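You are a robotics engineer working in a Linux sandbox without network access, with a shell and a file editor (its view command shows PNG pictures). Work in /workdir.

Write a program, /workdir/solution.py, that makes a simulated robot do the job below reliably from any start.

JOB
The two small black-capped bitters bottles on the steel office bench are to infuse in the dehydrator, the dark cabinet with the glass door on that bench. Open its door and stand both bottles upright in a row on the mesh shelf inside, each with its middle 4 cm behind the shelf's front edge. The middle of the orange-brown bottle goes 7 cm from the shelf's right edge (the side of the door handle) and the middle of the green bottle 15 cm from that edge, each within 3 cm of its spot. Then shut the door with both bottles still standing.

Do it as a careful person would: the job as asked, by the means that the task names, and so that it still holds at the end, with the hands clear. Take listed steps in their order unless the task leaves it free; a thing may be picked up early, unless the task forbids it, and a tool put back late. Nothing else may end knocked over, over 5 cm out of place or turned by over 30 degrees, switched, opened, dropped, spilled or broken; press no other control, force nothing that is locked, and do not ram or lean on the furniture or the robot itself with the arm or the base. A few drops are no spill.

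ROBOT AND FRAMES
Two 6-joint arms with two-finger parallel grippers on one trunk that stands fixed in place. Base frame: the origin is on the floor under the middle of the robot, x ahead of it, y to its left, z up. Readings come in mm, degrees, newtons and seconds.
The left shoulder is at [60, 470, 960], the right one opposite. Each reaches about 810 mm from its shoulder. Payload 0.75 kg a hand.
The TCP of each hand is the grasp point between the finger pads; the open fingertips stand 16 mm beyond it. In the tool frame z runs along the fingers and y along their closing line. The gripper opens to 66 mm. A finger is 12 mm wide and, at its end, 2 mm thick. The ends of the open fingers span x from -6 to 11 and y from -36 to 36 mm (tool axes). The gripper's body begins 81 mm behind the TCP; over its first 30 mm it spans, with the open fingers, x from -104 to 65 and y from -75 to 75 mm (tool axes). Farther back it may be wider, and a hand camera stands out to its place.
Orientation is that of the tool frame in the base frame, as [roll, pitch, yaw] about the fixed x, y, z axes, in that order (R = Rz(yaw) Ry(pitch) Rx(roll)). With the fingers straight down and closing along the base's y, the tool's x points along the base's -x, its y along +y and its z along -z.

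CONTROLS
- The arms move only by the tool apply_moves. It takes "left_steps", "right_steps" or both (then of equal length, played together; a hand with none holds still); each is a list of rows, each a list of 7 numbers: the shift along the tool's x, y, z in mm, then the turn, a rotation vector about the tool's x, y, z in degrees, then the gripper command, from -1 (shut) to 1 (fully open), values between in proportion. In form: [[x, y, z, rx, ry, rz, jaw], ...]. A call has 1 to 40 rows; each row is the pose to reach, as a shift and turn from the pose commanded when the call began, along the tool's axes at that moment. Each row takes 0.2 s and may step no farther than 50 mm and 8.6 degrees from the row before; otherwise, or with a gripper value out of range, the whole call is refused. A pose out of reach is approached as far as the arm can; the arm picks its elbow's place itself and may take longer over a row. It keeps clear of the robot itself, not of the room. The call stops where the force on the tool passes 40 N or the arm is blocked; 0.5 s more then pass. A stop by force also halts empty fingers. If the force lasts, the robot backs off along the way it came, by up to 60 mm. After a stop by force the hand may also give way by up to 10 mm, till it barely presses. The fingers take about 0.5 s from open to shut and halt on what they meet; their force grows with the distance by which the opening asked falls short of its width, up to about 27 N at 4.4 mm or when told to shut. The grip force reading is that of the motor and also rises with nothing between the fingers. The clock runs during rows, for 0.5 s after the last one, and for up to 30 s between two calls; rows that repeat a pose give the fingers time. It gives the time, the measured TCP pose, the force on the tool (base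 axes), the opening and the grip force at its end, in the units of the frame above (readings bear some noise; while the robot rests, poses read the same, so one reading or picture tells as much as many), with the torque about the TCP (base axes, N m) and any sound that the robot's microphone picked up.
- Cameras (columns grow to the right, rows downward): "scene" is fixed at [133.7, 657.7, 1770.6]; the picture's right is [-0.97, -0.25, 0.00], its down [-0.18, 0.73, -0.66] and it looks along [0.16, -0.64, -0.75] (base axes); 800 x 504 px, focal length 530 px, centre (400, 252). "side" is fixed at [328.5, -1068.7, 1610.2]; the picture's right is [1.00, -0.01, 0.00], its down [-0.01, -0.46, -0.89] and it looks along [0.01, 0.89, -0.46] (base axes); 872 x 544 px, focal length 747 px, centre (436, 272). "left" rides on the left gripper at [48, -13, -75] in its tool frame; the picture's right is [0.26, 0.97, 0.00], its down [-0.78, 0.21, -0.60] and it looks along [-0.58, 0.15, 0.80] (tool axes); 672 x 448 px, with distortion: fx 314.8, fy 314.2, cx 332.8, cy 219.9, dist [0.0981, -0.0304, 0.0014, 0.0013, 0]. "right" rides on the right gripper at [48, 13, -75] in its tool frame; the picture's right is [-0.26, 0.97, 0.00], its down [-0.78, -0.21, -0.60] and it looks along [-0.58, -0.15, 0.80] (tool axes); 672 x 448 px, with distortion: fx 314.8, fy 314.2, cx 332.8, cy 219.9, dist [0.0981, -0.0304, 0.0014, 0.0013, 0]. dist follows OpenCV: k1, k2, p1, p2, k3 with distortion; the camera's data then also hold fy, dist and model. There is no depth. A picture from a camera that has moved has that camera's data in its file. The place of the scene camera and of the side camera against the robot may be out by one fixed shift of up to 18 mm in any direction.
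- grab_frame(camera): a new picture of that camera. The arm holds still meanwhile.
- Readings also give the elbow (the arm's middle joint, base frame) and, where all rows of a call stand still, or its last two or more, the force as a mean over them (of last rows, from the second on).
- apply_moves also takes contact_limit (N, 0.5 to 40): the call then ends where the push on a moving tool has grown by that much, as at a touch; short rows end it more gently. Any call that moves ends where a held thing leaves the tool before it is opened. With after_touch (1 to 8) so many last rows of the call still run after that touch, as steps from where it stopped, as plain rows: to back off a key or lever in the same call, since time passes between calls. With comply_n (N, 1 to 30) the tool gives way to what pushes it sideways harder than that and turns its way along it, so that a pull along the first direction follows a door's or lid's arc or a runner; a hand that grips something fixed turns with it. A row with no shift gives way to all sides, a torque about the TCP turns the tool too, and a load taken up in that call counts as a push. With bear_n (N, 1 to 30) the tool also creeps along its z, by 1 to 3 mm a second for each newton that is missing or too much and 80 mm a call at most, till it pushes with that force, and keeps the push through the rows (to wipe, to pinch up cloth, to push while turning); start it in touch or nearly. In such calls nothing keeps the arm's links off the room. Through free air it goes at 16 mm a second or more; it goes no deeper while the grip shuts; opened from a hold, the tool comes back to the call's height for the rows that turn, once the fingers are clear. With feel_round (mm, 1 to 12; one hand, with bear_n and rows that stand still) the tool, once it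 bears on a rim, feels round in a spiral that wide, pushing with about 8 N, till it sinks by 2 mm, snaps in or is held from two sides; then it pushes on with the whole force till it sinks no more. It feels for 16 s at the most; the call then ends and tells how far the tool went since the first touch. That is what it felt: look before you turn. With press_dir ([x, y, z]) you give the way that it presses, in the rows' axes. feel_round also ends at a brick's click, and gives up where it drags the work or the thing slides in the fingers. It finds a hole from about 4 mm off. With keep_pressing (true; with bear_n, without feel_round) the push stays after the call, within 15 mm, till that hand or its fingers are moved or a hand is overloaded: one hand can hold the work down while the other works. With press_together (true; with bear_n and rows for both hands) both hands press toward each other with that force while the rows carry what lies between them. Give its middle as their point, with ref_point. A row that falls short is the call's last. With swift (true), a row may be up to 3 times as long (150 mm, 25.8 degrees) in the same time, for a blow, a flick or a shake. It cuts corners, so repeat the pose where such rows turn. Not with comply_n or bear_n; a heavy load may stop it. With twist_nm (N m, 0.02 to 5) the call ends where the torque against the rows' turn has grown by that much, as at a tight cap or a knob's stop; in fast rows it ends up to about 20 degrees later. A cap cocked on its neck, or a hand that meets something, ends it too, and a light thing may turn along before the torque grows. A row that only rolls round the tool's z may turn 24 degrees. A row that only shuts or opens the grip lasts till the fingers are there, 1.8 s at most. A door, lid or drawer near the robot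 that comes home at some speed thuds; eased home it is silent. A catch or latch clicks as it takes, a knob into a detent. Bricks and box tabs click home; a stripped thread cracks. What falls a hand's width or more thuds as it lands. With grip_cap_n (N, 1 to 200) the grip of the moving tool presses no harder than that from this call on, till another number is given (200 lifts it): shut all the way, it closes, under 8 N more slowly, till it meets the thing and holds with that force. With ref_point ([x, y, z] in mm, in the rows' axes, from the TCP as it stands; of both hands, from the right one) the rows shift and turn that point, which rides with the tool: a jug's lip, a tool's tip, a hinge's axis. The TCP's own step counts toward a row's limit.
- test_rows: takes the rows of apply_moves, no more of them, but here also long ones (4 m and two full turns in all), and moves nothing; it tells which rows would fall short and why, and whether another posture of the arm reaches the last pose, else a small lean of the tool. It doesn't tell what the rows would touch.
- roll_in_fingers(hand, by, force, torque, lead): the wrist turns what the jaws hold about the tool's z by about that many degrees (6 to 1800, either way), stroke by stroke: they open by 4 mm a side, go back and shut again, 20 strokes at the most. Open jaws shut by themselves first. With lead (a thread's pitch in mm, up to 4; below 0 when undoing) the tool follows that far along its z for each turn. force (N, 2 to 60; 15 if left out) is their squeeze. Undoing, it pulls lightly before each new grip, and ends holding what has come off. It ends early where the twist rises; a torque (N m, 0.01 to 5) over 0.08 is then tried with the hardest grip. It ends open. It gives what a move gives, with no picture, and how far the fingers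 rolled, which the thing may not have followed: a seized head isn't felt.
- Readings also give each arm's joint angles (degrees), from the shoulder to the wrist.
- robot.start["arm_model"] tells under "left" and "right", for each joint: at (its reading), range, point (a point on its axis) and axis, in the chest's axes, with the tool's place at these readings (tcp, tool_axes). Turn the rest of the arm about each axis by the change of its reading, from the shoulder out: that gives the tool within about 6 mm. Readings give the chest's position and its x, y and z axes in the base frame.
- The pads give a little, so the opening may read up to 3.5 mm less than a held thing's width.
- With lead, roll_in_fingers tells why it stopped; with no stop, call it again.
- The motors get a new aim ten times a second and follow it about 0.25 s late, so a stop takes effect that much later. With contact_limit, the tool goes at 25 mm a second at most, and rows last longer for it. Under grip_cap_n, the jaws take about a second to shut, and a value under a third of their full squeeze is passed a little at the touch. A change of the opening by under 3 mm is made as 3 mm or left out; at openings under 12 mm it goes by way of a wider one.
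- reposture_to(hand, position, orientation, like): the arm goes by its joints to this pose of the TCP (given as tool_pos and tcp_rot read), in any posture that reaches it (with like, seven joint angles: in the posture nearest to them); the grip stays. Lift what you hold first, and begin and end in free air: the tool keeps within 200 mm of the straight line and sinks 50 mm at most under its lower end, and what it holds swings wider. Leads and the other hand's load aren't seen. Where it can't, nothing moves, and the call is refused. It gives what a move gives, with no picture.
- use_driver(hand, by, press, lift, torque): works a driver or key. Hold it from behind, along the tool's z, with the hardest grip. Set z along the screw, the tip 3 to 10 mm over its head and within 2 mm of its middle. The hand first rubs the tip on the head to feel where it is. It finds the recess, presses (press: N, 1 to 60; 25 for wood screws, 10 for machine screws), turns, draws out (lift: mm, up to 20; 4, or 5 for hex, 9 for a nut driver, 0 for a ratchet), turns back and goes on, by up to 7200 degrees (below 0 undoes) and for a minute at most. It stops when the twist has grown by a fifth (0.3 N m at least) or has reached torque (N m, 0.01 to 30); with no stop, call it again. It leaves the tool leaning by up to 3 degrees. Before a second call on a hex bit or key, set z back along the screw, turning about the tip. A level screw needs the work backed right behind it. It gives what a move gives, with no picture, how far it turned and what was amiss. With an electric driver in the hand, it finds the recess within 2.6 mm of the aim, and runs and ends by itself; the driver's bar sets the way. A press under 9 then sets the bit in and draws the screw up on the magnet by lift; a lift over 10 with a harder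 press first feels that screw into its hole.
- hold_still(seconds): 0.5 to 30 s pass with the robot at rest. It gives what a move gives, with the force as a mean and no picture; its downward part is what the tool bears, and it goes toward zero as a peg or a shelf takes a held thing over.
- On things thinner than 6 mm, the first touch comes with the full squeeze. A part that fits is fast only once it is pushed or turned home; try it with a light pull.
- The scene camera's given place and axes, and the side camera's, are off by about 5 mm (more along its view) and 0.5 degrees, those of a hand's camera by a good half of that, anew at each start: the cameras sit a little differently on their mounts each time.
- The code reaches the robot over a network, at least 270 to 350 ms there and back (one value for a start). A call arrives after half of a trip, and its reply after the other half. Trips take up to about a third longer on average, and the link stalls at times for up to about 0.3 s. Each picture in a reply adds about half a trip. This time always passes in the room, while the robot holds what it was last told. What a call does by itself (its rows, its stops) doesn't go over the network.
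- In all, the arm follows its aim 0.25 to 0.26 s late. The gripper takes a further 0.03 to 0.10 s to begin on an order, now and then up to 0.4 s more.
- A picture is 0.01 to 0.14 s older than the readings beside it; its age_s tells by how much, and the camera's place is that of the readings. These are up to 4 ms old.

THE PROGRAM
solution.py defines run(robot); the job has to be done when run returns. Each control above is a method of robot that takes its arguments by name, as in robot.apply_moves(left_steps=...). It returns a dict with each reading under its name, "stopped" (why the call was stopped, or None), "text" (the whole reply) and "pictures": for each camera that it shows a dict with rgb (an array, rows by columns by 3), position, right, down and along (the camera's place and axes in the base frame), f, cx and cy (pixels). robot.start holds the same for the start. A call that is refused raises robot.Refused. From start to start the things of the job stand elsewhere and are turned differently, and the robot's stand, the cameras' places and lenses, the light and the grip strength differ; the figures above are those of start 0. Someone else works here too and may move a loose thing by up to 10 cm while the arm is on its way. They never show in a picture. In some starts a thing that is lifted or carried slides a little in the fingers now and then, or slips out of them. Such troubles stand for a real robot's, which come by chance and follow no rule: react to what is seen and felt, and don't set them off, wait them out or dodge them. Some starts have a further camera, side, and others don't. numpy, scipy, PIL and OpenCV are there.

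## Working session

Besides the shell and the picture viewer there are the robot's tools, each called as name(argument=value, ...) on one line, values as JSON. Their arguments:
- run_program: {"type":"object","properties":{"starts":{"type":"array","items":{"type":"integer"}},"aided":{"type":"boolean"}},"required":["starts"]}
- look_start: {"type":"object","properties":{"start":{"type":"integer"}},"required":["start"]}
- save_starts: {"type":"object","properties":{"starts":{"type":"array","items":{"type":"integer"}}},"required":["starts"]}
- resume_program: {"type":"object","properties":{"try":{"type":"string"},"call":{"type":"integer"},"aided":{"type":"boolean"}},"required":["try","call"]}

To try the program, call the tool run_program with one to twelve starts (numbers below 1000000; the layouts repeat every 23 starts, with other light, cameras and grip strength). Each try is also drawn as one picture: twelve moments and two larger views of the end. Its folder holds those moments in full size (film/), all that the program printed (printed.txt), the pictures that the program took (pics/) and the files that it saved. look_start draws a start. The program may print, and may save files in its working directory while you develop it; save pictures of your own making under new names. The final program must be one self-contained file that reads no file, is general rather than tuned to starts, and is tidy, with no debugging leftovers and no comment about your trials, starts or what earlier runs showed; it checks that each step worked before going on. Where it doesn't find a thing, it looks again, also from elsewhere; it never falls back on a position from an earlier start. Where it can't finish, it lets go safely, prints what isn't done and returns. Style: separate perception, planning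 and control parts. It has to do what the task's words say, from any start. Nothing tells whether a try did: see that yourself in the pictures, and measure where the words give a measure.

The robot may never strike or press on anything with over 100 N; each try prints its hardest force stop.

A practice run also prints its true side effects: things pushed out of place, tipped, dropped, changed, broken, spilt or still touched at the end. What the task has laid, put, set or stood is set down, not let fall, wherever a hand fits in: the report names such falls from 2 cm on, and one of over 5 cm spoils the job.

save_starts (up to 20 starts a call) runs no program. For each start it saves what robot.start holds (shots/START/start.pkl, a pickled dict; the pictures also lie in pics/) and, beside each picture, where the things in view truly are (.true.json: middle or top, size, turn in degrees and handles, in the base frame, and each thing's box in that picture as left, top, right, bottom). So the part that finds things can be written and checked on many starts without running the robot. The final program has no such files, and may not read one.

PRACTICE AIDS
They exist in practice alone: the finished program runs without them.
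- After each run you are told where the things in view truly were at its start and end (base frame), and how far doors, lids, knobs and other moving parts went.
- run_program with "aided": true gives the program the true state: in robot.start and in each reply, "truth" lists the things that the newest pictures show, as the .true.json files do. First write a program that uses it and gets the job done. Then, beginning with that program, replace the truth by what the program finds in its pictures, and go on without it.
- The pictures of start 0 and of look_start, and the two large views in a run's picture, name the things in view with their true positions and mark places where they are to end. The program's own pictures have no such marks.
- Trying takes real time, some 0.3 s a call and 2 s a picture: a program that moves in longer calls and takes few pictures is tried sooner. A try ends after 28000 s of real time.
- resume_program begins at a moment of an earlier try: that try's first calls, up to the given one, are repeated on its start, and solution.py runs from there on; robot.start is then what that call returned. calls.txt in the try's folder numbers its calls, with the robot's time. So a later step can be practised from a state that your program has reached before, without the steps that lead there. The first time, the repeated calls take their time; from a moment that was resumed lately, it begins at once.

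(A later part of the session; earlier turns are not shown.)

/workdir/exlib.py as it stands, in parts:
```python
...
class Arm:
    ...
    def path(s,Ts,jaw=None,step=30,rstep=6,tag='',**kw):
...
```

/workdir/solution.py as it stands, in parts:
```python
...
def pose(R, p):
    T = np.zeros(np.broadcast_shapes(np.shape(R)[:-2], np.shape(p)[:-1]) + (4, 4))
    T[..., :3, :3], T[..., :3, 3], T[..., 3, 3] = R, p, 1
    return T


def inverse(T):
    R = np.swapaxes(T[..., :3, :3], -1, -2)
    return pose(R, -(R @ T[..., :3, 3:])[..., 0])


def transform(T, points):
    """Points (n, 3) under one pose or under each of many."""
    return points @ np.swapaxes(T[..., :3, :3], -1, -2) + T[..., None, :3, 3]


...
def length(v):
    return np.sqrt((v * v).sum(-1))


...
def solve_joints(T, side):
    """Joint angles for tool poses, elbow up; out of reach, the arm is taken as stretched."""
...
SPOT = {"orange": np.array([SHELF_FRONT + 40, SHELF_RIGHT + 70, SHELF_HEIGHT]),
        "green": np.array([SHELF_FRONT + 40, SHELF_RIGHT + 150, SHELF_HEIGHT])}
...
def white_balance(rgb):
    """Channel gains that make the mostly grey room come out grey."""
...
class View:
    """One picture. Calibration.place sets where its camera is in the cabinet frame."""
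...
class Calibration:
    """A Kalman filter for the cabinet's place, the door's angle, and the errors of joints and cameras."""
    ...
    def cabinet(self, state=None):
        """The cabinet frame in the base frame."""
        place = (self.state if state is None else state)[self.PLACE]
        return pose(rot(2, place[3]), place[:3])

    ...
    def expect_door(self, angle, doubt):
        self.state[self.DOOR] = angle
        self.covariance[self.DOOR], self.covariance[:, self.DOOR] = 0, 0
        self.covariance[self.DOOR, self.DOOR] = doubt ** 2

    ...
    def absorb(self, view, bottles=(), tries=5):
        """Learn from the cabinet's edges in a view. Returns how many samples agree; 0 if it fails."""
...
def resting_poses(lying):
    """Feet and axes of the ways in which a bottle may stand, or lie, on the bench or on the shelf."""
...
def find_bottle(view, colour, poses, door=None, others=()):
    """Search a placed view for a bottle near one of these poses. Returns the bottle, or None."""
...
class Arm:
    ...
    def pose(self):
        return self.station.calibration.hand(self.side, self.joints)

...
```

run_program(starts=[4002,4003,4004,4005,4006,4007,4008,4009,4010,4011,4012,4015])

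```text
start 4002: the program ran to its end; ended at 265 s after 126 calls; force stops 0; side effects: none; picture: runs/015_start4002/film.png
truly, at the start (base frame, mm): dehydrator door middle [539.0, -53.0, 1034.0], turned to 0.0 degrees (shut 0.0, open 105.0); orange bitters bottle middle [390.0, -260.0, 972.0], turned 90.0 degrees; celery bitters bottle middle [498.0, -264.0, 972.0], turned 11.0 degrees; dehydrator dry key middle [531.0, -150.0, 1195.0], slid to -0.0 (shut 0.0, open 4.0); tip cup middle [457.0, 430.0, 935.0], turned 170.0 degrees; two-unit coin middle [457.0, 446.0, 905.0], turned -137.0 degrees; fifty-cent coin middle [471.0, 422.0, 905.0], turned 63.0 degrees; orange slice middle [450.0, 600.0, 903.0], turned 90.0 degrees; orange slice middle [447.0, -20.0, 903.0], turned -114.0 degrees; coin counter switch middle [574.0, 300.0, 985.0], turned to -0.0 degrees (shut 0.0, open 44.0)
truly, at the end (base frame, mm): dehydrator door middle [539.0, -53.0, 1034.0], turned to 0.0 degrees (shut 0.0, open 105.0); orange bitters bottle middle [609.0, -137.0, 1036.0], turned 97.0 degrees; drying mesh top [677.0, -50.0, 963.0], turned -90.0 degrees; celery bitters bottle middle [608.0, -50.0, 1036.0], turned 12.0 degrees; dehydrator dry key middle [531.0, -150.0, 1195.0], slid to -0.0 (shut 0.0, open 4.0); tip cup middle [457.0, 430.0, 935.0], turned 170.0 degrees; two-unit coin middle [457.0, 446.0, 905.0], turned -137.0 degrees; fifty-cent coin middle [471.0, 422.0, 905.0], turned 63.0 degrees; orange slice middle [447.0, -20.0, 903.0], turned -114.0 degrees; orange slice middle [450.0, 600.0, 903.0], turned 90.0 degrees; coin counter switch middle [574.0, 300.0, 985.0], turned to -0.0 degrees (shut 0.0, open 44.0)
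truly, parts that move: dehydrator door turns from 0 (shut) to 105 (open) degrees: 0 at the start, 0 to 68.8 on the way, 0 at the end; dehydrator dry key slides from 0 (shut) to 4 (open) mm: -0 at the start, -0 to -0 on the way, -0 at the end; coin counter switch turns from 0 (shut) to 44 (open) degrees: -0 at the start, -0 to -0 on the way, -0 at the end; dehydrator tray slides from 0 (shut) to 220 (open) mm: 0 at the start, 0 to 0 on the way, 0 at the end; dehydrator fan turns from 0 (shut) to 360 (open) degrees: 0 at the start, 0 to 0 on the way, 0 at the end
Setback: the orange bottle has slid in the fingers.
Done: both bottles stand on their spots and the door is shut.

start 4003: the program ran to its end; ended at 311 s after 150 calls; force stops 0; side effects: none; picture: runs/015_start4003/film.png
truly, at the start (base frame, mm): dehydrator door middle [489.0, -52.0, 1034.0], turned to 0.0 degrees (shut 0.0, open 105.0); orange bitters bottle middle [340.0, -224.0, 972.0], turned 90.0 degrees; celery bitters bottle middle [458.0, -239.0, 972.0], turned 99.0 degrees; dehydrator dry key middle [481.0, -150.0, 1195.0], slid to -0.0 (shut 0.0, open 4.0); tip cup middle [407.0, 466.0, 935.0], turned 170.0 degrees; one-unit coin middle [393.0, 458.0, 905.0], turned -46.0 degrees; two-unit coin middle [407.0, 482.0, 905.0], turned -137.0 degrees; fifty-cent coin middle [421.0, 458.0, 905.0], turned 63.0 degrees; orange slice middle [400.0, 600.0, 903.0], turned 90.0 degrees; coin counter switch middle [523.0, 300.0, 985.0], turned to -0.0 degrees (shut 0.0, open 44.0); orange slice middle [397.0, -20.0, 903.0], turned -114.0 degrees; date label printer print key middle [637.0, 680.0, 1014.0], slid to -0.0 (shut 0.0, open 4.0)
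truly, at the end (base frame, mm): dehydrator door middle [489.0, -52.0, 1034.0], turned to -0.0 degrees (shut 0.0, open 105.0); orange bitters bottle middle [559.0, -139.0, 1036.0], turned 93.0 degrees; celery bitters bottle middle [559.0, -51.0, 1036.0], turned 106.0 degrees; tip cup middle [407.0, 466.0, 935.0], turned 170.0 degrees; one-unit coin middle [393.0, 458.0, 905.0], turned -46.0 degrees; two-unit coin middle [407.0, 482.0, 905.0], turned -137.0 degrees; dehydrator dry key middle [481.0, -150.0, 1195.0], slid to -0.0 (shut 0.0, open 4.0); fifty-cent coin middle [421.0, 458.0, 905.0], turned 63.0 degrees; orange slice middle [400.0, 600.0, 903.0], turned 90.0 degrees; orange slice middle [397.0, -20.0, 903.0], turned -114.0 degrees; coin counter switch middle [523.0, 300.0, 985.0], turned to -0.0 degrees (shut 0.0, open 44.0); date label printer print key middle [637.0, 680.0, 1014.0], slid to -0.0 (shut 0.0, open 4.0)
truly, parts that move: dehydrator door turns from 0 (shut) to 105 (open) degrees: 0 at the start, 0 to 69.2 on the way, -0 at the end; dehydrator dry key slides from 0 (shut) to 4 (open) mm: -0 at the start, -0 to -0 on the way, -0 at the end; coin counter switch turns from 0 (shut) to 44 (open) degrees: -0 at the start, -0 to -0 on the way, -0 at the end; date label printer print key slides from 0 (shut) to 4 (open) mm: -0 at the start, -0 to -0 on the way, -0 at the end; dehydrator tray slides from 0 (shut) to 220 (open) mm: 0 at the start, 0 to 0 on the way, -0 at the end
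Done: both bottles stand on their spots and the door is shut.

start 4004: the program ran to its end; ended at 234 s after 111 calls; force stops 0; side effects: none; picture: runs/015_start4004/film.png
truly, at the start (base frame, mm): dehydrator door middle [489.0, -53.0, 1034.0], turned to 0.0 degrees (shut 0.0, open 105.0); orange bitters bottle middle [340.0, -259.0, 972.0], turned 90.0 degrees; celery bitters bottle middle [436.0, -270.0, 972.0], turned -84.0 degrees; dehydrator dry key middle [481.0, -150.0, 1195.0], slid to -0.0 (shut 0.0, open 4.0); tip cup middle [407.0, 431.0, 935.0], turned 170.0 degrees; one-unit coin middle [393.0, 423.0, 905.0], turned -46.0 degrees; two-unit coin middle [407.0, 447.0, 905.0], turned -137.0 degrees; fifty-cent coin middle [421.0, 423.0, 905.0], turned 63.0 degrees; orange slice middle [400.0, 600.0, 903.0], turned 90.0 degrees; coin counter switch middle [524.0, 300.0, 985.0], turned to -0.0 degrees (shut 0.0, open 44.0); orange slice middle [397.0, -20.0, 903.0], turned -114.0 degrees; date label printer print key middle [637.0, 680.0, 1014.0], slid to -0.0 (shut 0.0, open 4.0)
truly, at the end (base frame, mm): dehydrator door middle [489.0, -53.0, 1034.0], turned to -0.0 degrees (shut 0.0, open 105.0); orange bitters bottle middle [559.0, -137.0, 1036.0], turned 93.0 degrees; celery bitters bottle middle [561.0, -50.0, 1036.0], turned -81.0 degrees; tip cup middle [407.0, 431.0, 935.0], turned 170.0 degrees; one-unit coin middle [393.0, 423.0, 905.0], turned -46.0 degrees; two-unit coin middle [407.0, 447.0, 905.0], turned -137.0 degrees; dehydrator dry key middle [481.0, -150.0, 1195.0], slid to -0.0 (shut 0.0, open 4.0); fifty-cent coin middle [421.0, 423.0, 905.0], turned 63.0 degrees; orange slice middle [400.0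, 600.0, 903.0], turned 90.0 degrees; orange slice middle [397.0, -20.0, 903.0], turned -114.0 degrees; coin counter switch middle [524.0, 300.0, 985.0], turned to -0.0 degrees (shut 0.0, open 44.0); date label printer print key middle [637.0, 680.0, 1014.0], slid to -0.0 (shut 0.0, open 4.0)
truly, parts that move: dehydrator door turns from 0 (shut) to 105 (open) degrees: 0 at the start, 0 to 69.8 on the way, -0 at the end; dehydrator dry key slides from 0 (shut) to 4 (open) mm: -0 at the start, -0 to -0 on the way, -0 at the end; coin counter switch turns from 0 (shut) to 44 (open) degrees: -0 at the start, -0 to -0 on the way, -0 at the end; date label printer print key slides from 0 (shut) to 4 (open) mm: -0 at the start, -0 to -0 on the way, -0 at the end; dehydrator tray slides from 0 (shut) to 220 (open) mm: 0 at the start, 0 to 0 on the way, 0 at the end; dehydrator fan turns from 0 (shut) to 360 (open) degrees: 0 at the start, 0 to 0 on the way, 0 at the end
Done: both bottles stand on their spots and the door is shut.

start 4005: the program ran to its end; ended at 235 s after 112 calls; force stops 0; side effects: none; picture: runs/015_start4005/film.png
truly, at the start (base frame, mm): dehydrator door middle [539.0, -2.0, 1034.0], turned to 0.0 degrees (shut 0.0, open 105.0); orange bitters bottle middle [381.0, -253.0, 972.0], turned 177.0 degrees; celery bitters bottle middle [499.0, -218.0, 972.0], turned 85.0 degrees; dehydrator dry key middle [531.0, -100.0, 1195.0], slid to -0.0 (shut 0.0, open 4.0); tip cup middle [457.0, 468.0, 935.0], turned 170.0 degrees; two-unit coin middle [457.0, 484.0, 905.0], turned -137.0 degrees; fifty-cent coin middle [471.0, 460.0, 905.0], turned 63.0 degrees; orange slice middle [450.0, 650.0, 903.0], turned 90.0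 degrees; orange slice middle [447.0, 30.0, 903.0], turned -114.0 degrees
truly, at the end (base frame, mm): dehydrator door middle [539.0, -2.0, 1034.0], turned to -0.0 degrees (shut 0.0, open 105.0); celery bitters bottle middle [612.0, 2.0, 1036.0], turned 87.0 degrees; dehydrator dry key middle [531.0, -100.0, 1195.0], slid to -0.0 (shut 0.0, open 4.0); tip cup middle [457.0, 468.0, 935.0], turned 170.0 degrees; orange slice middle [447.0, 30.0, 903.0], turned -114.0 degrees; two-unit coin middle [457.0, 484.0, 905.0], turned -137.0 degrees; fifty-cent coin middle [471.0, 460.0, 905.0], turned 63.0 degrees; orange slice middle [450.0, 650.0, 903.0], turned 90.0 degrees
truly, parts that move: dehydrator door turns from 0 (shut) to 105 (open) degrees: 0 at the start, 0 to 64.9 on the way, -0 at the end; dehydrator dry key slides from 0 (shut) to 4 (open) mm: -0 at the start, -0 to -0 on the way, -0 at the end; coin counter switch turns from 0 (shut) to 44 (open) degrees: -0 at the start, -0 to -0 on the way, -0 at the end; dehydrator tray slides from 0 (shut) to 220 (open) mm: 0 at the start, 0 to 0 on the way, 0 at the end
Done: both bottles stand on their spots and the door is shut.

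start 4006: the program ran to its end; ended at 238 s after 108 calls; force stops 0; side effects: none; picture: runs/015_start4006/film.png
truly, at the start (base frame, mm): dehydrator door middle [489.0, -53.0, 1034.0], turned to 0.0 degrees (shut 0.0, open 105.0); orange bitters bottle middle [325.0, -303.0, 972.0], turned 90.0 degrees; celery bitters bottle middle [432.0, -291.0, 972.0], turned -5.0 degrees; dehydrator dry key middle [481.0, -150.0, 1195.0], slid to -0.0 (shut 0.0, open 4.0); tip cup middle [407.0, 400.0, 935.0], turned 170.0 degrees; two-unit coin middle [407.0, 416.0, 905.0], turned -137.0 degrees; one-unit coin middle [393.0, 392.0, 905.0], turned -46.0 degrees; fifty-cent coin middle [421.0, 392.0, 905.0], turned 63.0 degrees; orange slice middle [400.0, 600.0, 903.0], turned 90.0 degrees; coin counter switch middle [524.0, 300.0, 985.0], turned to -0.0 degrees (shut 0.0, open 44.0); orange slice middle [397.0, -20.0, 903.0], turned -114.0 degrees; date label printer print key middle [637.0, 680.0, 1014.0], slid to -0.0 (shut 0.0, open 4.0)
truly, at the end (base frame, mm): dehydrator door middle [489.0, -53.0, 1034.0], turned to -0.0 degrees (shut 0.0, open 105.0); orange bitters bottle middle [559.0, -138.0, 1036.0], turned 93.0 degrees; celery bitters bottle middle [559.0, -52.0, 1036.0], turned -3.0 degrees; tip cup middle [407.0, 400.0, 935.0], turned 170.0 degrees; two-unit coin middle [407.0, 416.0, 905.0], turned -137.0 degrees; one-unit coin middle [393.0, 392.0, 905.0], turned -46.0 degrees; dehydrator dry key middle [481.0, -150.0, 1195.0], slid to -0.0 (shut 0.0, open 4.0); fifty-cent coin middle [421.0, 392.0, 905.0], turned 63.0 degrees; orange slice middle [400.0, 600.0, 903.0], turned 90.0 degrees; orange slice middle [397.0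, -20.0, 903.0], turned -114.0 degrees; coin counter switch middle [524.0, 300.0, 985.0], turned to -0.0 degrees (shut 0.0, open 44.0); date label printer print key middle [637.0, 680.0, 1014.0], slid to -0.0 (shut 0.0, open 4.0)
truly, parts that move: dehydrator door turns from 0 (shut) to 105 (open) degrees: 0 at the start, 0 to 69 on the way, -0 at the end; dehydrator dry key slides from 0 (shut) to 4 (open) mm: -0 at the start, -0 to -0 on the way, -0 at the end; coin counter switch turns from 0 (shut) to 44 (open) degrees: -0 at the start, -0 to -0 on the way, -0 at the end; date label printer print key slides from 0 (shut) to 4 (open) mm: -0 at the start, -0 to -0 on the way, -0 at the end; dehydrator tray slides from 0 (shut) to 220 (open) mm: 0 at the start, 0 to 0 on the way, 0 at the end
Done: both bottles stand on their spots and the door is shut.

start 4007: the program ran to its end; ended at 247 s after 113 calls; force stops 0; side effects: none; picture: runs/015_start4007/film.png
truly, at the start (base frame, mm): dehydrator door middle [539.0, -3.0, 1034.0], turned to 0.0 degrees (shut 0.0, open 105.0); orange bitters bottle middle [395.0, -237.0, 972.0], turned -180.0 degrees; celery bitters bottle middle [510.0, -259.0, 972.0], turned 9.0 degrees; dehydrator dry key middle [531.0, -100.0, 1195.0], slid to -0.0 (shut 0.0, open 4.0); orange slice middle [447.0, 30.0, 903.0], turned -114.0 degrees; coin counter switch middle [574.0, 350.0, 985.0], turned to -0.0 degrees (shut 0.0, open 44.0)
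truly, at the end (base frame, mm): dehydrator door middle [539.0, -3.0, 1034.0], turned to 0.0 degrees (shut 0.0, open 105.0); orange bitters bottle middle [608.0, -87.0, 1036.0], turned -180.0 degrees; celery bitters bottle middle [612.0, 1.0, 1036.0], turned 16.0 degrees; dehydrator dry key middle [531.0, -100.0, 1195.0], slid to -0.0 (shut 0.0, open 4.0); tip cup middle [457.0, 480.0, 935.0], turned 170.0 degrees; orange slice middle [447.0, 30.0, 903.0], turned -114.0 degrees; orange slice middle [450.0, 650.0, 903.0], turned 90.0 degrees; coin counter switch middle [574.0, 350.0, 985.0], turned to -0.0 degrees (shut 0.0, open 44.0)
truly, parts that move: dehydrator door turns from 0 (shut) to 105 (open) degrees: 0 at the start, 0 to 64.8 on the way, 0 at the end; dehydrator dry key slides from 0 (shut) to 4 (open) mm: -0 at the start, -0 to -0 on the way, -0 at the end; coin counter switch turns from 0 (shut) to 44 (open) degrees: -0 at the start, -0 to -0 on the way, -0 at the end; dehydrator tray slides from 0 (shut) to 220 (open) mm: 0 at the start, 0 to 0.1 on the way, 0 at the end
Done: both bottles stand on their spots and the door is shut.

start 4008: the program ran to its end; ended at 388 s after 184 calls; force stops 0; side effects: none; picture: runs/015_start4008/film.png
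truly, at the start (base frame, mm): dehydrator door middle [521.0, -171.0, 1034.0], turned to 0.0 degrees (shut 0.0, open 105.0); orange bitters bottle middle [283.0, -175.0, 972.0], turned 141.0 degrees; celery bitters bottle middle [357.0, -284.0, 972.0], turned -141.0 degrees; dehydrator dry key middle [446.0, -234.0, 1195.0], slid to -0.0 (shut 0.0, open 4.0); orange slice middle [479.0, -83.0, 903.0], turned -159.0 degrees
truly, at the end (base frame, mm): dehydrator door middle [521.0, -171.0, 1034.0], turned to 0.0 degrees (shut 0.0, open 105.0); orange bitters bottle middle [508.0, -284.0, 1036.0], turned 112.0 degrees; celery bitters bottle middle [574.0, -221.0, 1036.0], turned -147.0 degrees; dehydrator dry key middle [446.0, -234.0, 1195.0], slid to -0.0 (shut 0.0, open 4.0); orange slice middle [479.0, -83.0, 903.0], turned -159.0 degrees; dehydrator tray middle [638.0, -285.0, 963.0], slid to 0.1 (shut 0.0, open 220.0)
truly, parts that move: dehydrator door turns from 0 (shut) to 105 (open) degrees: 0 at the start, 0 to 65.1 on the way, 0 at the end; dehydrator dry key slides from 0 (shut) to 4 (open) mm: -0 at the start, -0 to -0 on the way, -0 at the end; dehydrator tray slides from 0 (shut) to 220 (open) mm: 0 at the start, 0 to 0.1 on the way, 0.1 at the end; coin counter switch turns from 0 (shut) to 44 (open) degrees: -0 at the start, -0 to -0 on the way, -0 at the end; dehydrator fan turns from 0 (shut) to 360 (open) degrees: 0 at the start, 0 to 0 on the way, 0 at the end
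Done: both bottles stand on their spots and the door is shut.

start 4009: the program ran to its end; ended at 242 s after 109 calls; force stops 0; side effects: none; picture: runs/015_start4009/film.png
truly, at the start (base frame, mm): dehydrator door middle [489.0, -53.0, 1034.0], turned to 0.0 degrees (shut 0.0, open 105.0); orange bitters bottle middle [340.0, -266.0, 972.0], turned 90.0 degrees; celery bitters bottle middle [443.0, -298.0, 972.0], turned 85.0 degrees; dehydrator dry key middle [481.0, -150.0, 1195.0], slid to -0.0 (shut 0.0, open 4.0); tip cup middle [407.0, 424.0, 935.0], turned 170.0 degrees; one-unit coin middle [393.0, 416.0, 905.0], turned -46.0 degrees; two-unit coin middle [407.0, 440.0, 905.0], turned -137.0 degrees; fifty-cent coin middle [421.0, 416.0, 905.0], turned 63.0 degrees; orange slice middle [400.0, 600.0, 903.0], turned 90.0 degrees; coin counter switch middle [524.0, 300.0, 985.0], turned to -0.0 degrees (shut 0.0, open 44.0); orange slice middle [397.0, -20.0, 903.0], turned -114.0 degrees; date label printer print key middle [637.0, 680.0, 1014.0], slid to -0.0 (shut 0.0, open 4.0)
truly, at the end (base frame, mm): dehydrator door middle [489.0, -53.0, 1034.0], turned to 0.0 degrees (shut 0.0, open 105.0); orange bitters bottle middle [559.0, -136.0, 1036.0], turned 93.0 degrees; celery bitters bottle middle [563.0, -50.0, 1036.0], turned 93.0 degrees; tip cup middle [407.0, 424.0, 935.0], turned 170.0 degrees; one-unit coin middle [393.0, 416.0, 905.0], turned -46.0 degrees; two-unit coin middle [407.0, 440.0, 905.0], turned -137.0 degrees; dehydrator dry key middle [481.0, -150.0, 1195.0], slid to -0.0 (shut 0.0, open 4.0); fifty-cent coin middle [421.0, 416.0, 905.0], turned 63.0 degrees; orange slice middle [400.0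, 600.0, 903.0], turned 90.0 degrees; orange slice middle [397.0, -20.0, 903.0], turned -114.0 degrees; coin counter switch middle [524.0, 300.0, 985.0], turned to -0.0 degrees (shut 0.0, open 44.0); date label printer print key middle [637.0, 680.0, 1014.0], slid to -0.0 (shut 0.0, open 4.0)
truly, parts that move: dehydrator door turns from 0 (shut) to 105 (open) degrees: 0 at the start, 0 to 69.2 on the way, 0 at the end; dehydrator dry key slides from 0 (shut) to 4 (open) mm: -0 at the start, -0 to -0 on the way, -0 at the end; coin counter switch turns from 0 (shut) to 44 (open) degrees: -0 at the start, -0 to -0 on the way, -0 at the end; date label printer print key slides from 0 (shut) to 4 (open) mm: -0 at the start, -0 to -0 on the way, -0 at the end; dehydrator fan turns from 0 (shut) to 360 (open) degrees: 0 at the start, 0 to 0 on the way, 0 at the end; dehydrator tray slides from 0 (shut) to 220 (open) mm: 0 at the start, 0 to 0 on the way, -0 at the end
Done: both bottles stand on their spots and the door is shut.

start 4010: the program ran to its end; ended at 256 s after 118 calls; force stops 0; side effects: none; picture: runs/015_start4010/film.png
truly, at the start (base frame, mm): dehydrator door middle [489.0, -53.0, 1034.0], turned to 0.0 degrees (shut 0.0, open 105.0); orange bitters bottle middle [335.0, -252.0, 972.0], turned -177.0 degrees; celery bitters bottle middle [422.0, -284.0, 972.0], turned -3.0 degrees; tip cup middle [407.0, 416.0, 935.0], turned 170.0 degrees; two-unit coin middle [407.0, 432.0, 905.0], turned -137.0 degrees; fifty-cent coin middle [421.0, 408.0, 905.0], turned 63.0 degrees; orange slice middle [400.0, 600.0, 903.0], turned 90.0 degrees; coin counter switch middle [524.0, 300.0, 985.0], turned to -0.0 degrees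 (shut 0.0, open 44.0); orange slice middle [397.0, -20.0, 903.0], turned -114.0 degrees; date label printer print key middle [637.0, 680.0, 1014.0], slid to -0.0 (shut 0.0, open 4.0)
truly, at the end (base frame, mm): dehydrator door middle [489.0, -53.0, 1034.0], turned to 0.0 degrees (shut 0.0, open 105.0); orange bitters bottle middle [559.0, -137.0, 1036.0], turned -175.0 degrees; drying mesh top [627.0, -50.0, 963.0], turned -90.0 degrees; celery bitters bottle middle [559.0, -48.0, 1036.0], turned 0.0 degrees; tip cup middle [407.0, 416.0, 935.0], turned 170.0 degrees; dehydrator dry key middle [481.0, -150.0, 1195.0], slid to -0.0 (shut 0.0, open 4.0); two-unit coin middle [407.0, 432.0, 905.0], turned -137.0 degrees; fifty-cent coin middle [421.0, 408.0, 905.0], turned 63.0 degrees; orange slice middle [400.0, 600.0, 903.0], turned 90.0 degrees; orange slice middle [397.0, -20.0, 903.0], turned -114.0 degrees; coin counter switch middle [524.0, 300.0, 985.0], turned to -0.0 degrees (shut 0.0, open 44.0); date label printer print key middle [637.0, 680.0, 1014.0], slid to -0.0 (shut 0.0, open 4.0)
truly, parts that move: dehydrator door turns from 0 (shut) to 105 (open) degrees: 0 at the start, 0 to 69.6 on the way, 0 at the end; coin counter switch turns from 0 (shut) to 44 (open) degrees: -0 at the start, -0 to -0 on the way, -0 at the end; date label printer print key slides from 0 (shut) to 4 (open) mm: -0 at the start, -0 to -0 on the way, -0 at the end; dehydrator dry key slides from 0 (shut) to 4 (open) mm: -0 at the start, -0 to -0 on the way, -0 at the end; dehydrator fan turns from 0 (shut) to 360 (open) degrees: 0 at the start, 0 to 0 on the way, 0 at the end; dehydrator tray slides from 0 (shut) to 220 (open) mm: 0 at the start, 0 to 0 on the way, 0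 at the end
Done: both bottles stand on their spots and the door is shut.

start 4011: the program ran to its end; ended at 310 s after 150 calls; force stops 0; side effects: none; picture: runs/015_start4011/film.png
truly, at the start (base frame, mm): dehydrator door middle [539.0, -3.0, 1034.0], turned to 0.0 degrees (shut 0.0, open 105.0); orange bitters bottle middle [390.0, -214.0, 972.0], turned 90.0 degrees; celery bitters bottle middle [480.0, -219.0, 972.0], turned 90.0 degrees; dehydrator dry key middle [531.0, -100.0, 1195.0], slid to -0.0 (shut 0.0, open 4.0); orange slice middle [447.0, 30.0, 903.0], turned -114.0 degrees; coin counter switch middle [574.0, 350.0, 985.0], turned to -0.0 degrees (shut 0.0, open 44.0)
truly, at the end (base frame, mm): dehydrator door middle [539.0, -3.0, 1034.0], turned to -0.0 degrees (shut 0.0, open 105.0); orange bitters bottle middle [612.0, -88.0, 1036.0], turned 96.0 degrees; celery bitters bottle middle [613.0, 0.0, 1036.0], turned 95.0 degrees; dehydrator dry key middle [531.0, -100.0, 1195.0], slid to -0.0 (shut 0.0, open 4.0); tip cup middle [457.0, 476.0, 935.0], turned 170.0 degrees; orange slice middle [447.0, 30.0, 903.0], turned -114.0 degrees; orange slice middle [450.0, 650.0, 903.0], turned 90.0 degrees; coin counter switch middle [574.0, 350.0, 985.0], turned to -0.0 degrees (shut 0.0, open 44.0)
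truly, parts that move: dehydrator door turns from 0 (shut) to 105 (open) degrees: 0 at the start, 0 to 63.8 on the way, -0 at the end; dehydrator dry key slides from 0 (shut) to 4 (open) mm: -0 at the start, -0 to -0 on the way, -0 at the end; coin counter switch turns from 0 (shut) to 44 (open) degrees: -0 at the start, -0 to -0 on the way, -0 at the end; dehydrator tray slides from 0 (shut) to 220 (open) mm: 0 at the start, 0 to 0.1 on the way, 0.1 at the end
Setback: the orange bottle has slid in the fingers.
Setback: the green bottle has slid in the fingers.
Done: both bottles stand on their spots and the door is shut.

start 4012: the program ran to its end; ended at 298 s after 136 calls; force stops 0; side effects: none; picture: runs/015_start4012/film.png
truly, at the start (base frame, mm): dehydrator door middle [489.0, -103.0, 1034.0], turned to 0.0 degrees (shut 0.0, open 105.0); orange bitters bottle middle [340.0, -313.0, 972.0], turned 90.0 degrees; celery bitters bottle middle [456.0, -303.0, 972.0], turned -80.0 degrees; dehydrator dry key middle [481.0, -200.0, 1195.0], slid to -0.0 (shut 0.0, open 4.0); tip cup middle [407.0, 377.0, 935.0], turned 170.0 degrees; two-unit coin middle [407.0, 393.0, 905.0], turned -137.0 degrees; one-unit coin middle [393.0, 369.0, 905.0], turned -46.0 degrees; orange slice middle [400.0, 550.0, 903.0], turned 90.0 degrees; fifty-cent coin middle [421.0, 369.0, 905.0], turned 63.0 degrees; coin counter switch middle [524.0, 250.0, 985.0], turned to -0.0 degrees (shut 0.0, open 44.0); orange slice middle [397.0, -70.0, 903.0], turned -114.0 degrees; date label printer print key middle [637.0, 630.0, 1014.0], slid to -0.0 (shut 0.0, open 4.0)
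truly, at the end (base frame, mm): dehydrator door middle [489.0, -103.0, 1034.0], turned to 0.0 degrees (shut 0.0, open 105.0); orange bitters bottle middle [559.0, -188.0, 1036.0], turned 89.0 degrees; celery bitters bottle middle [558.0, -98.0, 1036.0], turned -76.0 degrees; dehydrator dry key middle [481.0, -200.0, 1195.0], slid to -0.0 (shut 0.0, open 4.0); tip cup middle [407.0, 377.0, 935.0], turned 170.0 degrees; two-unit coin middle [407.0, 393.0, 905.0], turned -137.0 degrees; orange slice middle [397.0, -70.0, 903.0], turned -114.0 degrees; one-unit coin middle [393.0, 369.0, 905.0], turned -46.0 degrees; orange slice middle [400.0, 550.0, 903.0], turned 90.0 degrees; fifty-cent coin middle [421.0, 369.0, 905.0], turned 63.0 degrees; coin counter switch middle [524.0, 250.0, 985.0], turned to -0.0 degrees (shut 0.0, open 44.0); date label printer print key middle [637.0, 630.0, 1014.0], slid to -0.0 (shut 0.0, open 4.0)
truly, parts that move: dehydrator door turns from 0 (shut) to 105 (open) degrees: 0 at the start, 0 to 69.9 on the way, 0 at the end; dehydrator dry key slides from 0 (shut) to 4 (open) mm: -0 at the start, -0 to -0 on the way, -0 at the end; coin counter switch turns from 0 (shut) to 44 (open) degrees: -0 at the start, -0 to -0 on the way, -0 at the end; date label printer print key slides from 0 (shut) to 4 (open) mm: -0 at the start, -0 to -0 on the way, -0 at the end; dehydrator tray slides from 0 (shut) to 220 (open) mm: 0 at the start, 0 to 0 on the way, 0 at the end
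Done: both bottles stand on their spots and the door is shut.

start 4015: the program ran to its end; ended at 314 s after 136 calls; force stops 0; side effects: none; picture: runs/015_start4015/film.png
truly, at the start (base frame, mm): dehydrator door middle [489.0, 147.0, 1034.0], turned to 0.0 degrees (shut 0.0, open 105.0); orange bitters bottle middle [332.0, -49.0, 972.0], turned 176.0 degrees; celery bitters bottle middle [448.0, -55.0, 972.0], turned 91.0 degrees; dehydrator dry key middle [481.0, 50.0, 1195.0], slid to -0.0 (shut 0.0, open 4.0); orange slice middle [397.0, 180.0, 903.0], turned -114.0 degrees; dehydrator tray middle [652.0, 150.0, 963.0], slid to 0.0 (shut 0.0, open 220.0); coin counter switch middle [524.0, 500.0, 985.0], turned to -0.0 degrees (shut 0.0, open 44.0)
truly, at the end (base frame, mm): dehydrator door middle [489.0, 147.0, 1034.0], turned to -0.0 degrees (shut 0.0, open 105.0); orange bitters bottle middle [558.0, 62.0, 1036.0], turned 178.0 degrees; celery bitters bottle middle [559.0, 151.0, 1036.0], turned 109.0 degrees; dehydrator dry key middle [481.0, 50.0, 1195.0], slid to -0.0 (shut 0.0, open 4.0); orange slice middle [397.0, 180.0, 903.0], turned -114.0 degrees
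truly, parts that move: dehydrator door turns from 0 (shut) to 105 (open) degrees: 0 at the start, 0 to 100.1 on the way, -0 at the end; dehydrator dry key slides from 0 (shut) to 4 (open) mm: -0 at the start, -0 to -0 on the way, -0 at the end; dehydrator tray slides from 0 (shut) to 220 (open) mm: 0 at the start, 0 to 0 on the way, 0 at the end; coin counter switch turns from 0 (shut) to 44 (open) degrees: -0 at the start, -0 to -0 on the way, -0 at the end; dehydrator fan turns from 0 (shut) to 360 (open) degrees: 0 at the start, 0 to 0 on the way, 0 at the end
Done: both bottles stand on their spots and the door is shut.
```

View /workdir/runs/015_start4005/film.png

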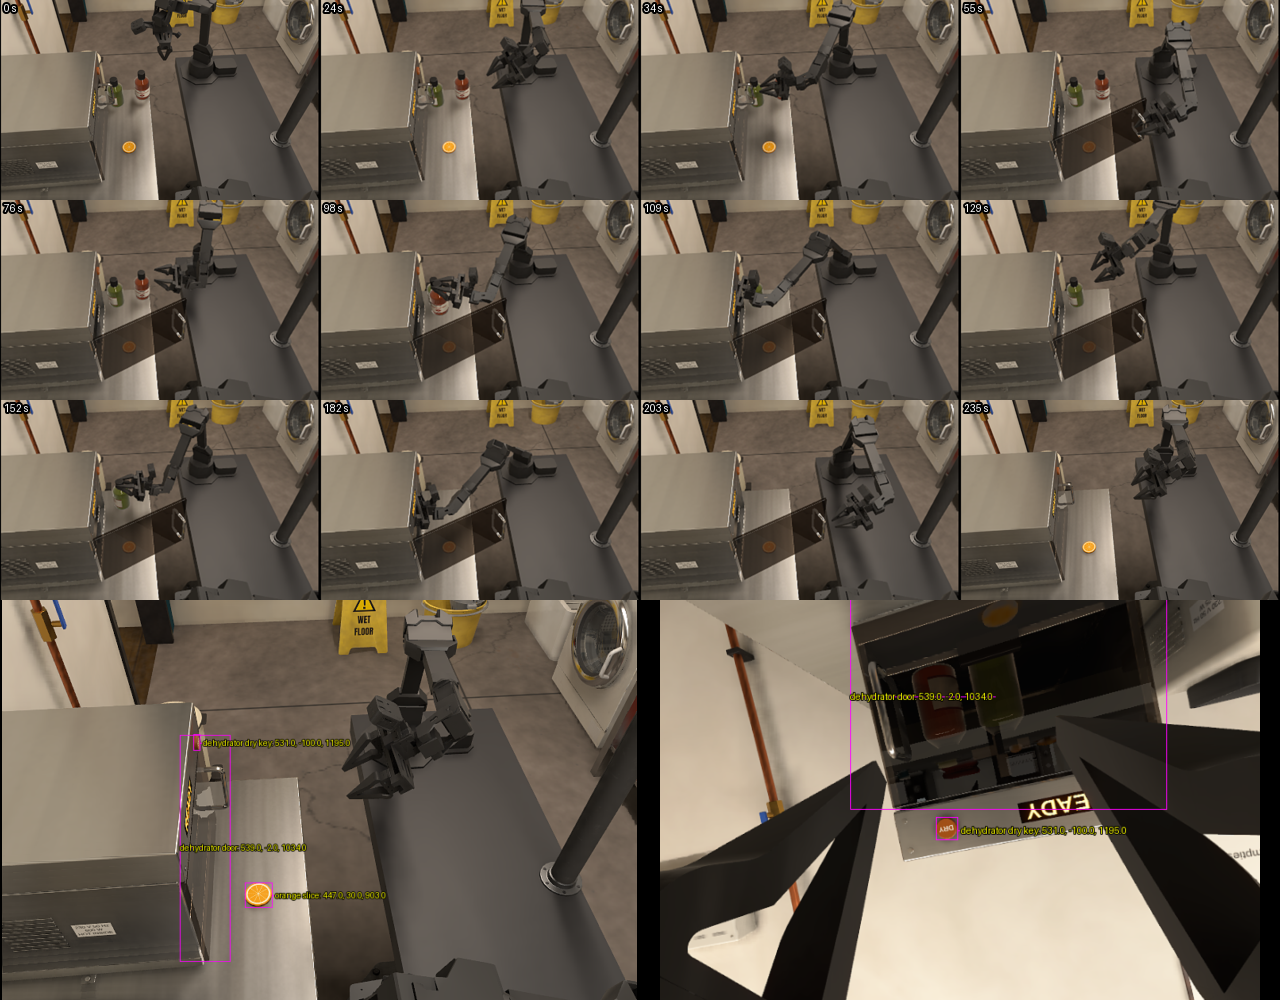

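View /workdir/runs/015_start4008/film.png

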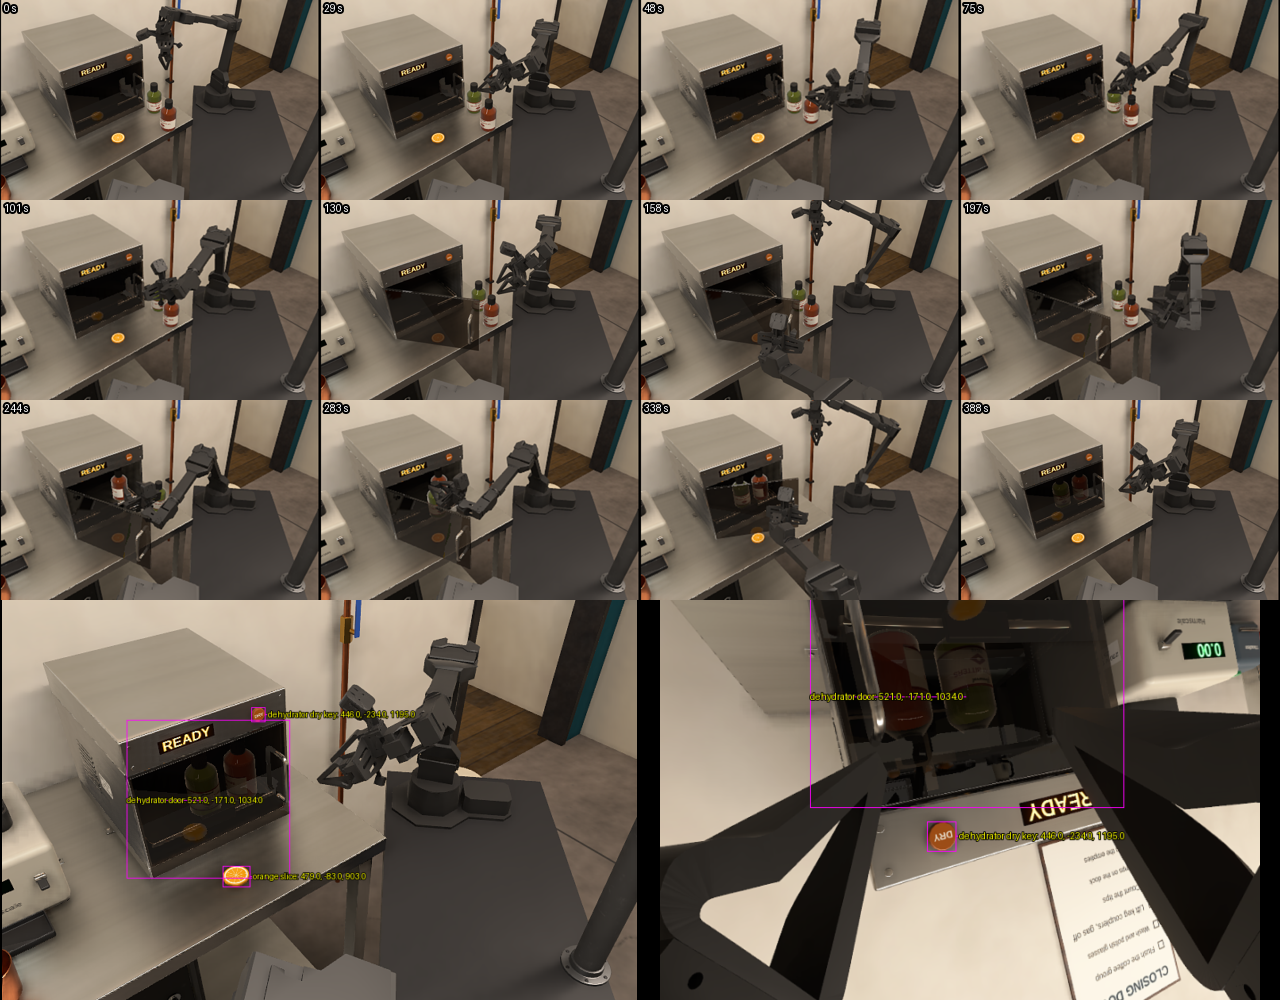

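```bash
cd /workdir && ls runs/015_start4005 runs/015_start4005/film; ls runs/015_start4005/pics | tail -14
```

```text
runs/015_start4005:
calls.txt
film
film.png
pics
printed.txt
solution.py

runs/015_start4005/film:
00_0s.png
01_24s.png
02_34s.png
03_55s.png
04_76s.png
05_98s.png
06_109s.png
07_129s.png
08_152s.png
09_182s.png
10_203s.png
11_235s.png
100_right.json
100_right.png
103_right.json
103_right.png
105_right.json
105_right.png
115_right.json
115_right.png
119_right.json
119_right.png
133_right.json
133_right.png
135_right.json
135_right.png
```

```bash
cd /workdir && cat > meas.py <<'E'
import sys, json, glob, numpy as np
from PIL import Image
import solution as S
def load(path):
    pic=json.load(open(path[:-4]+'.json')); pic['rgb']=np.array(Image.open(path).convert('RGB'))
    axes=np.array([pic['right'],pic['down'],pic['along']],float).T
    cam=S.pose(S.Rotation.from_matrix(axes).as_matrix(),pic['position'])
    m=np.array([[-0.26,0.97,0],[-0.78,-0.21,-0.60],[-0.58,-0.15,0.80]]).T
    mount=S.pose(S.Rotation.from_matrix(m).as_matrix(),[48,13,-75])
    q=S.solve_joints(cam@S.inverse(mount),'right')
    reading={'right_joint angles':np.insert(q,2,0),'left_joint angles':[0,-19,0,91,0,109,0],'right_grip_width':66,'left_grip_width':66}
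    return pic,reading
run,dx,dy,door=sys.argv[1],*map(float,sys.argv[2:5])
for n in sys.argv[5:]:
    pic,reading=load(f'{run}/pics/{n}_right.png')
    cal=S.Calibration(dx-4,dy+169,0,doubt=2); cal.expect_door(door,1)
    v=S.View('right',pic,reading,S.white_balance(pic['rgb']))
    sup=cal.absorb(v)
    out={}
    for c in S.COLOURS:
        b=S.find_bottle(v,c,S.resting_poses(False),cal.door)
        if b: out[c]=(np.round(S.transform(cal.cabinet(),b.foot[None])[0][:2]),round(float(S.length((b.foot-S.SPOT[c])[:2]))))
    print(n,round(sup),out)
E
python meas.py runs/015_start4005 539 -2 64.9 103 105 115
```

```text
103 0 {}
105 0 {}
115 60 {'orange': (array([611., -84.]), 10), 'green': (array([611.,   4.]), 9)}
```

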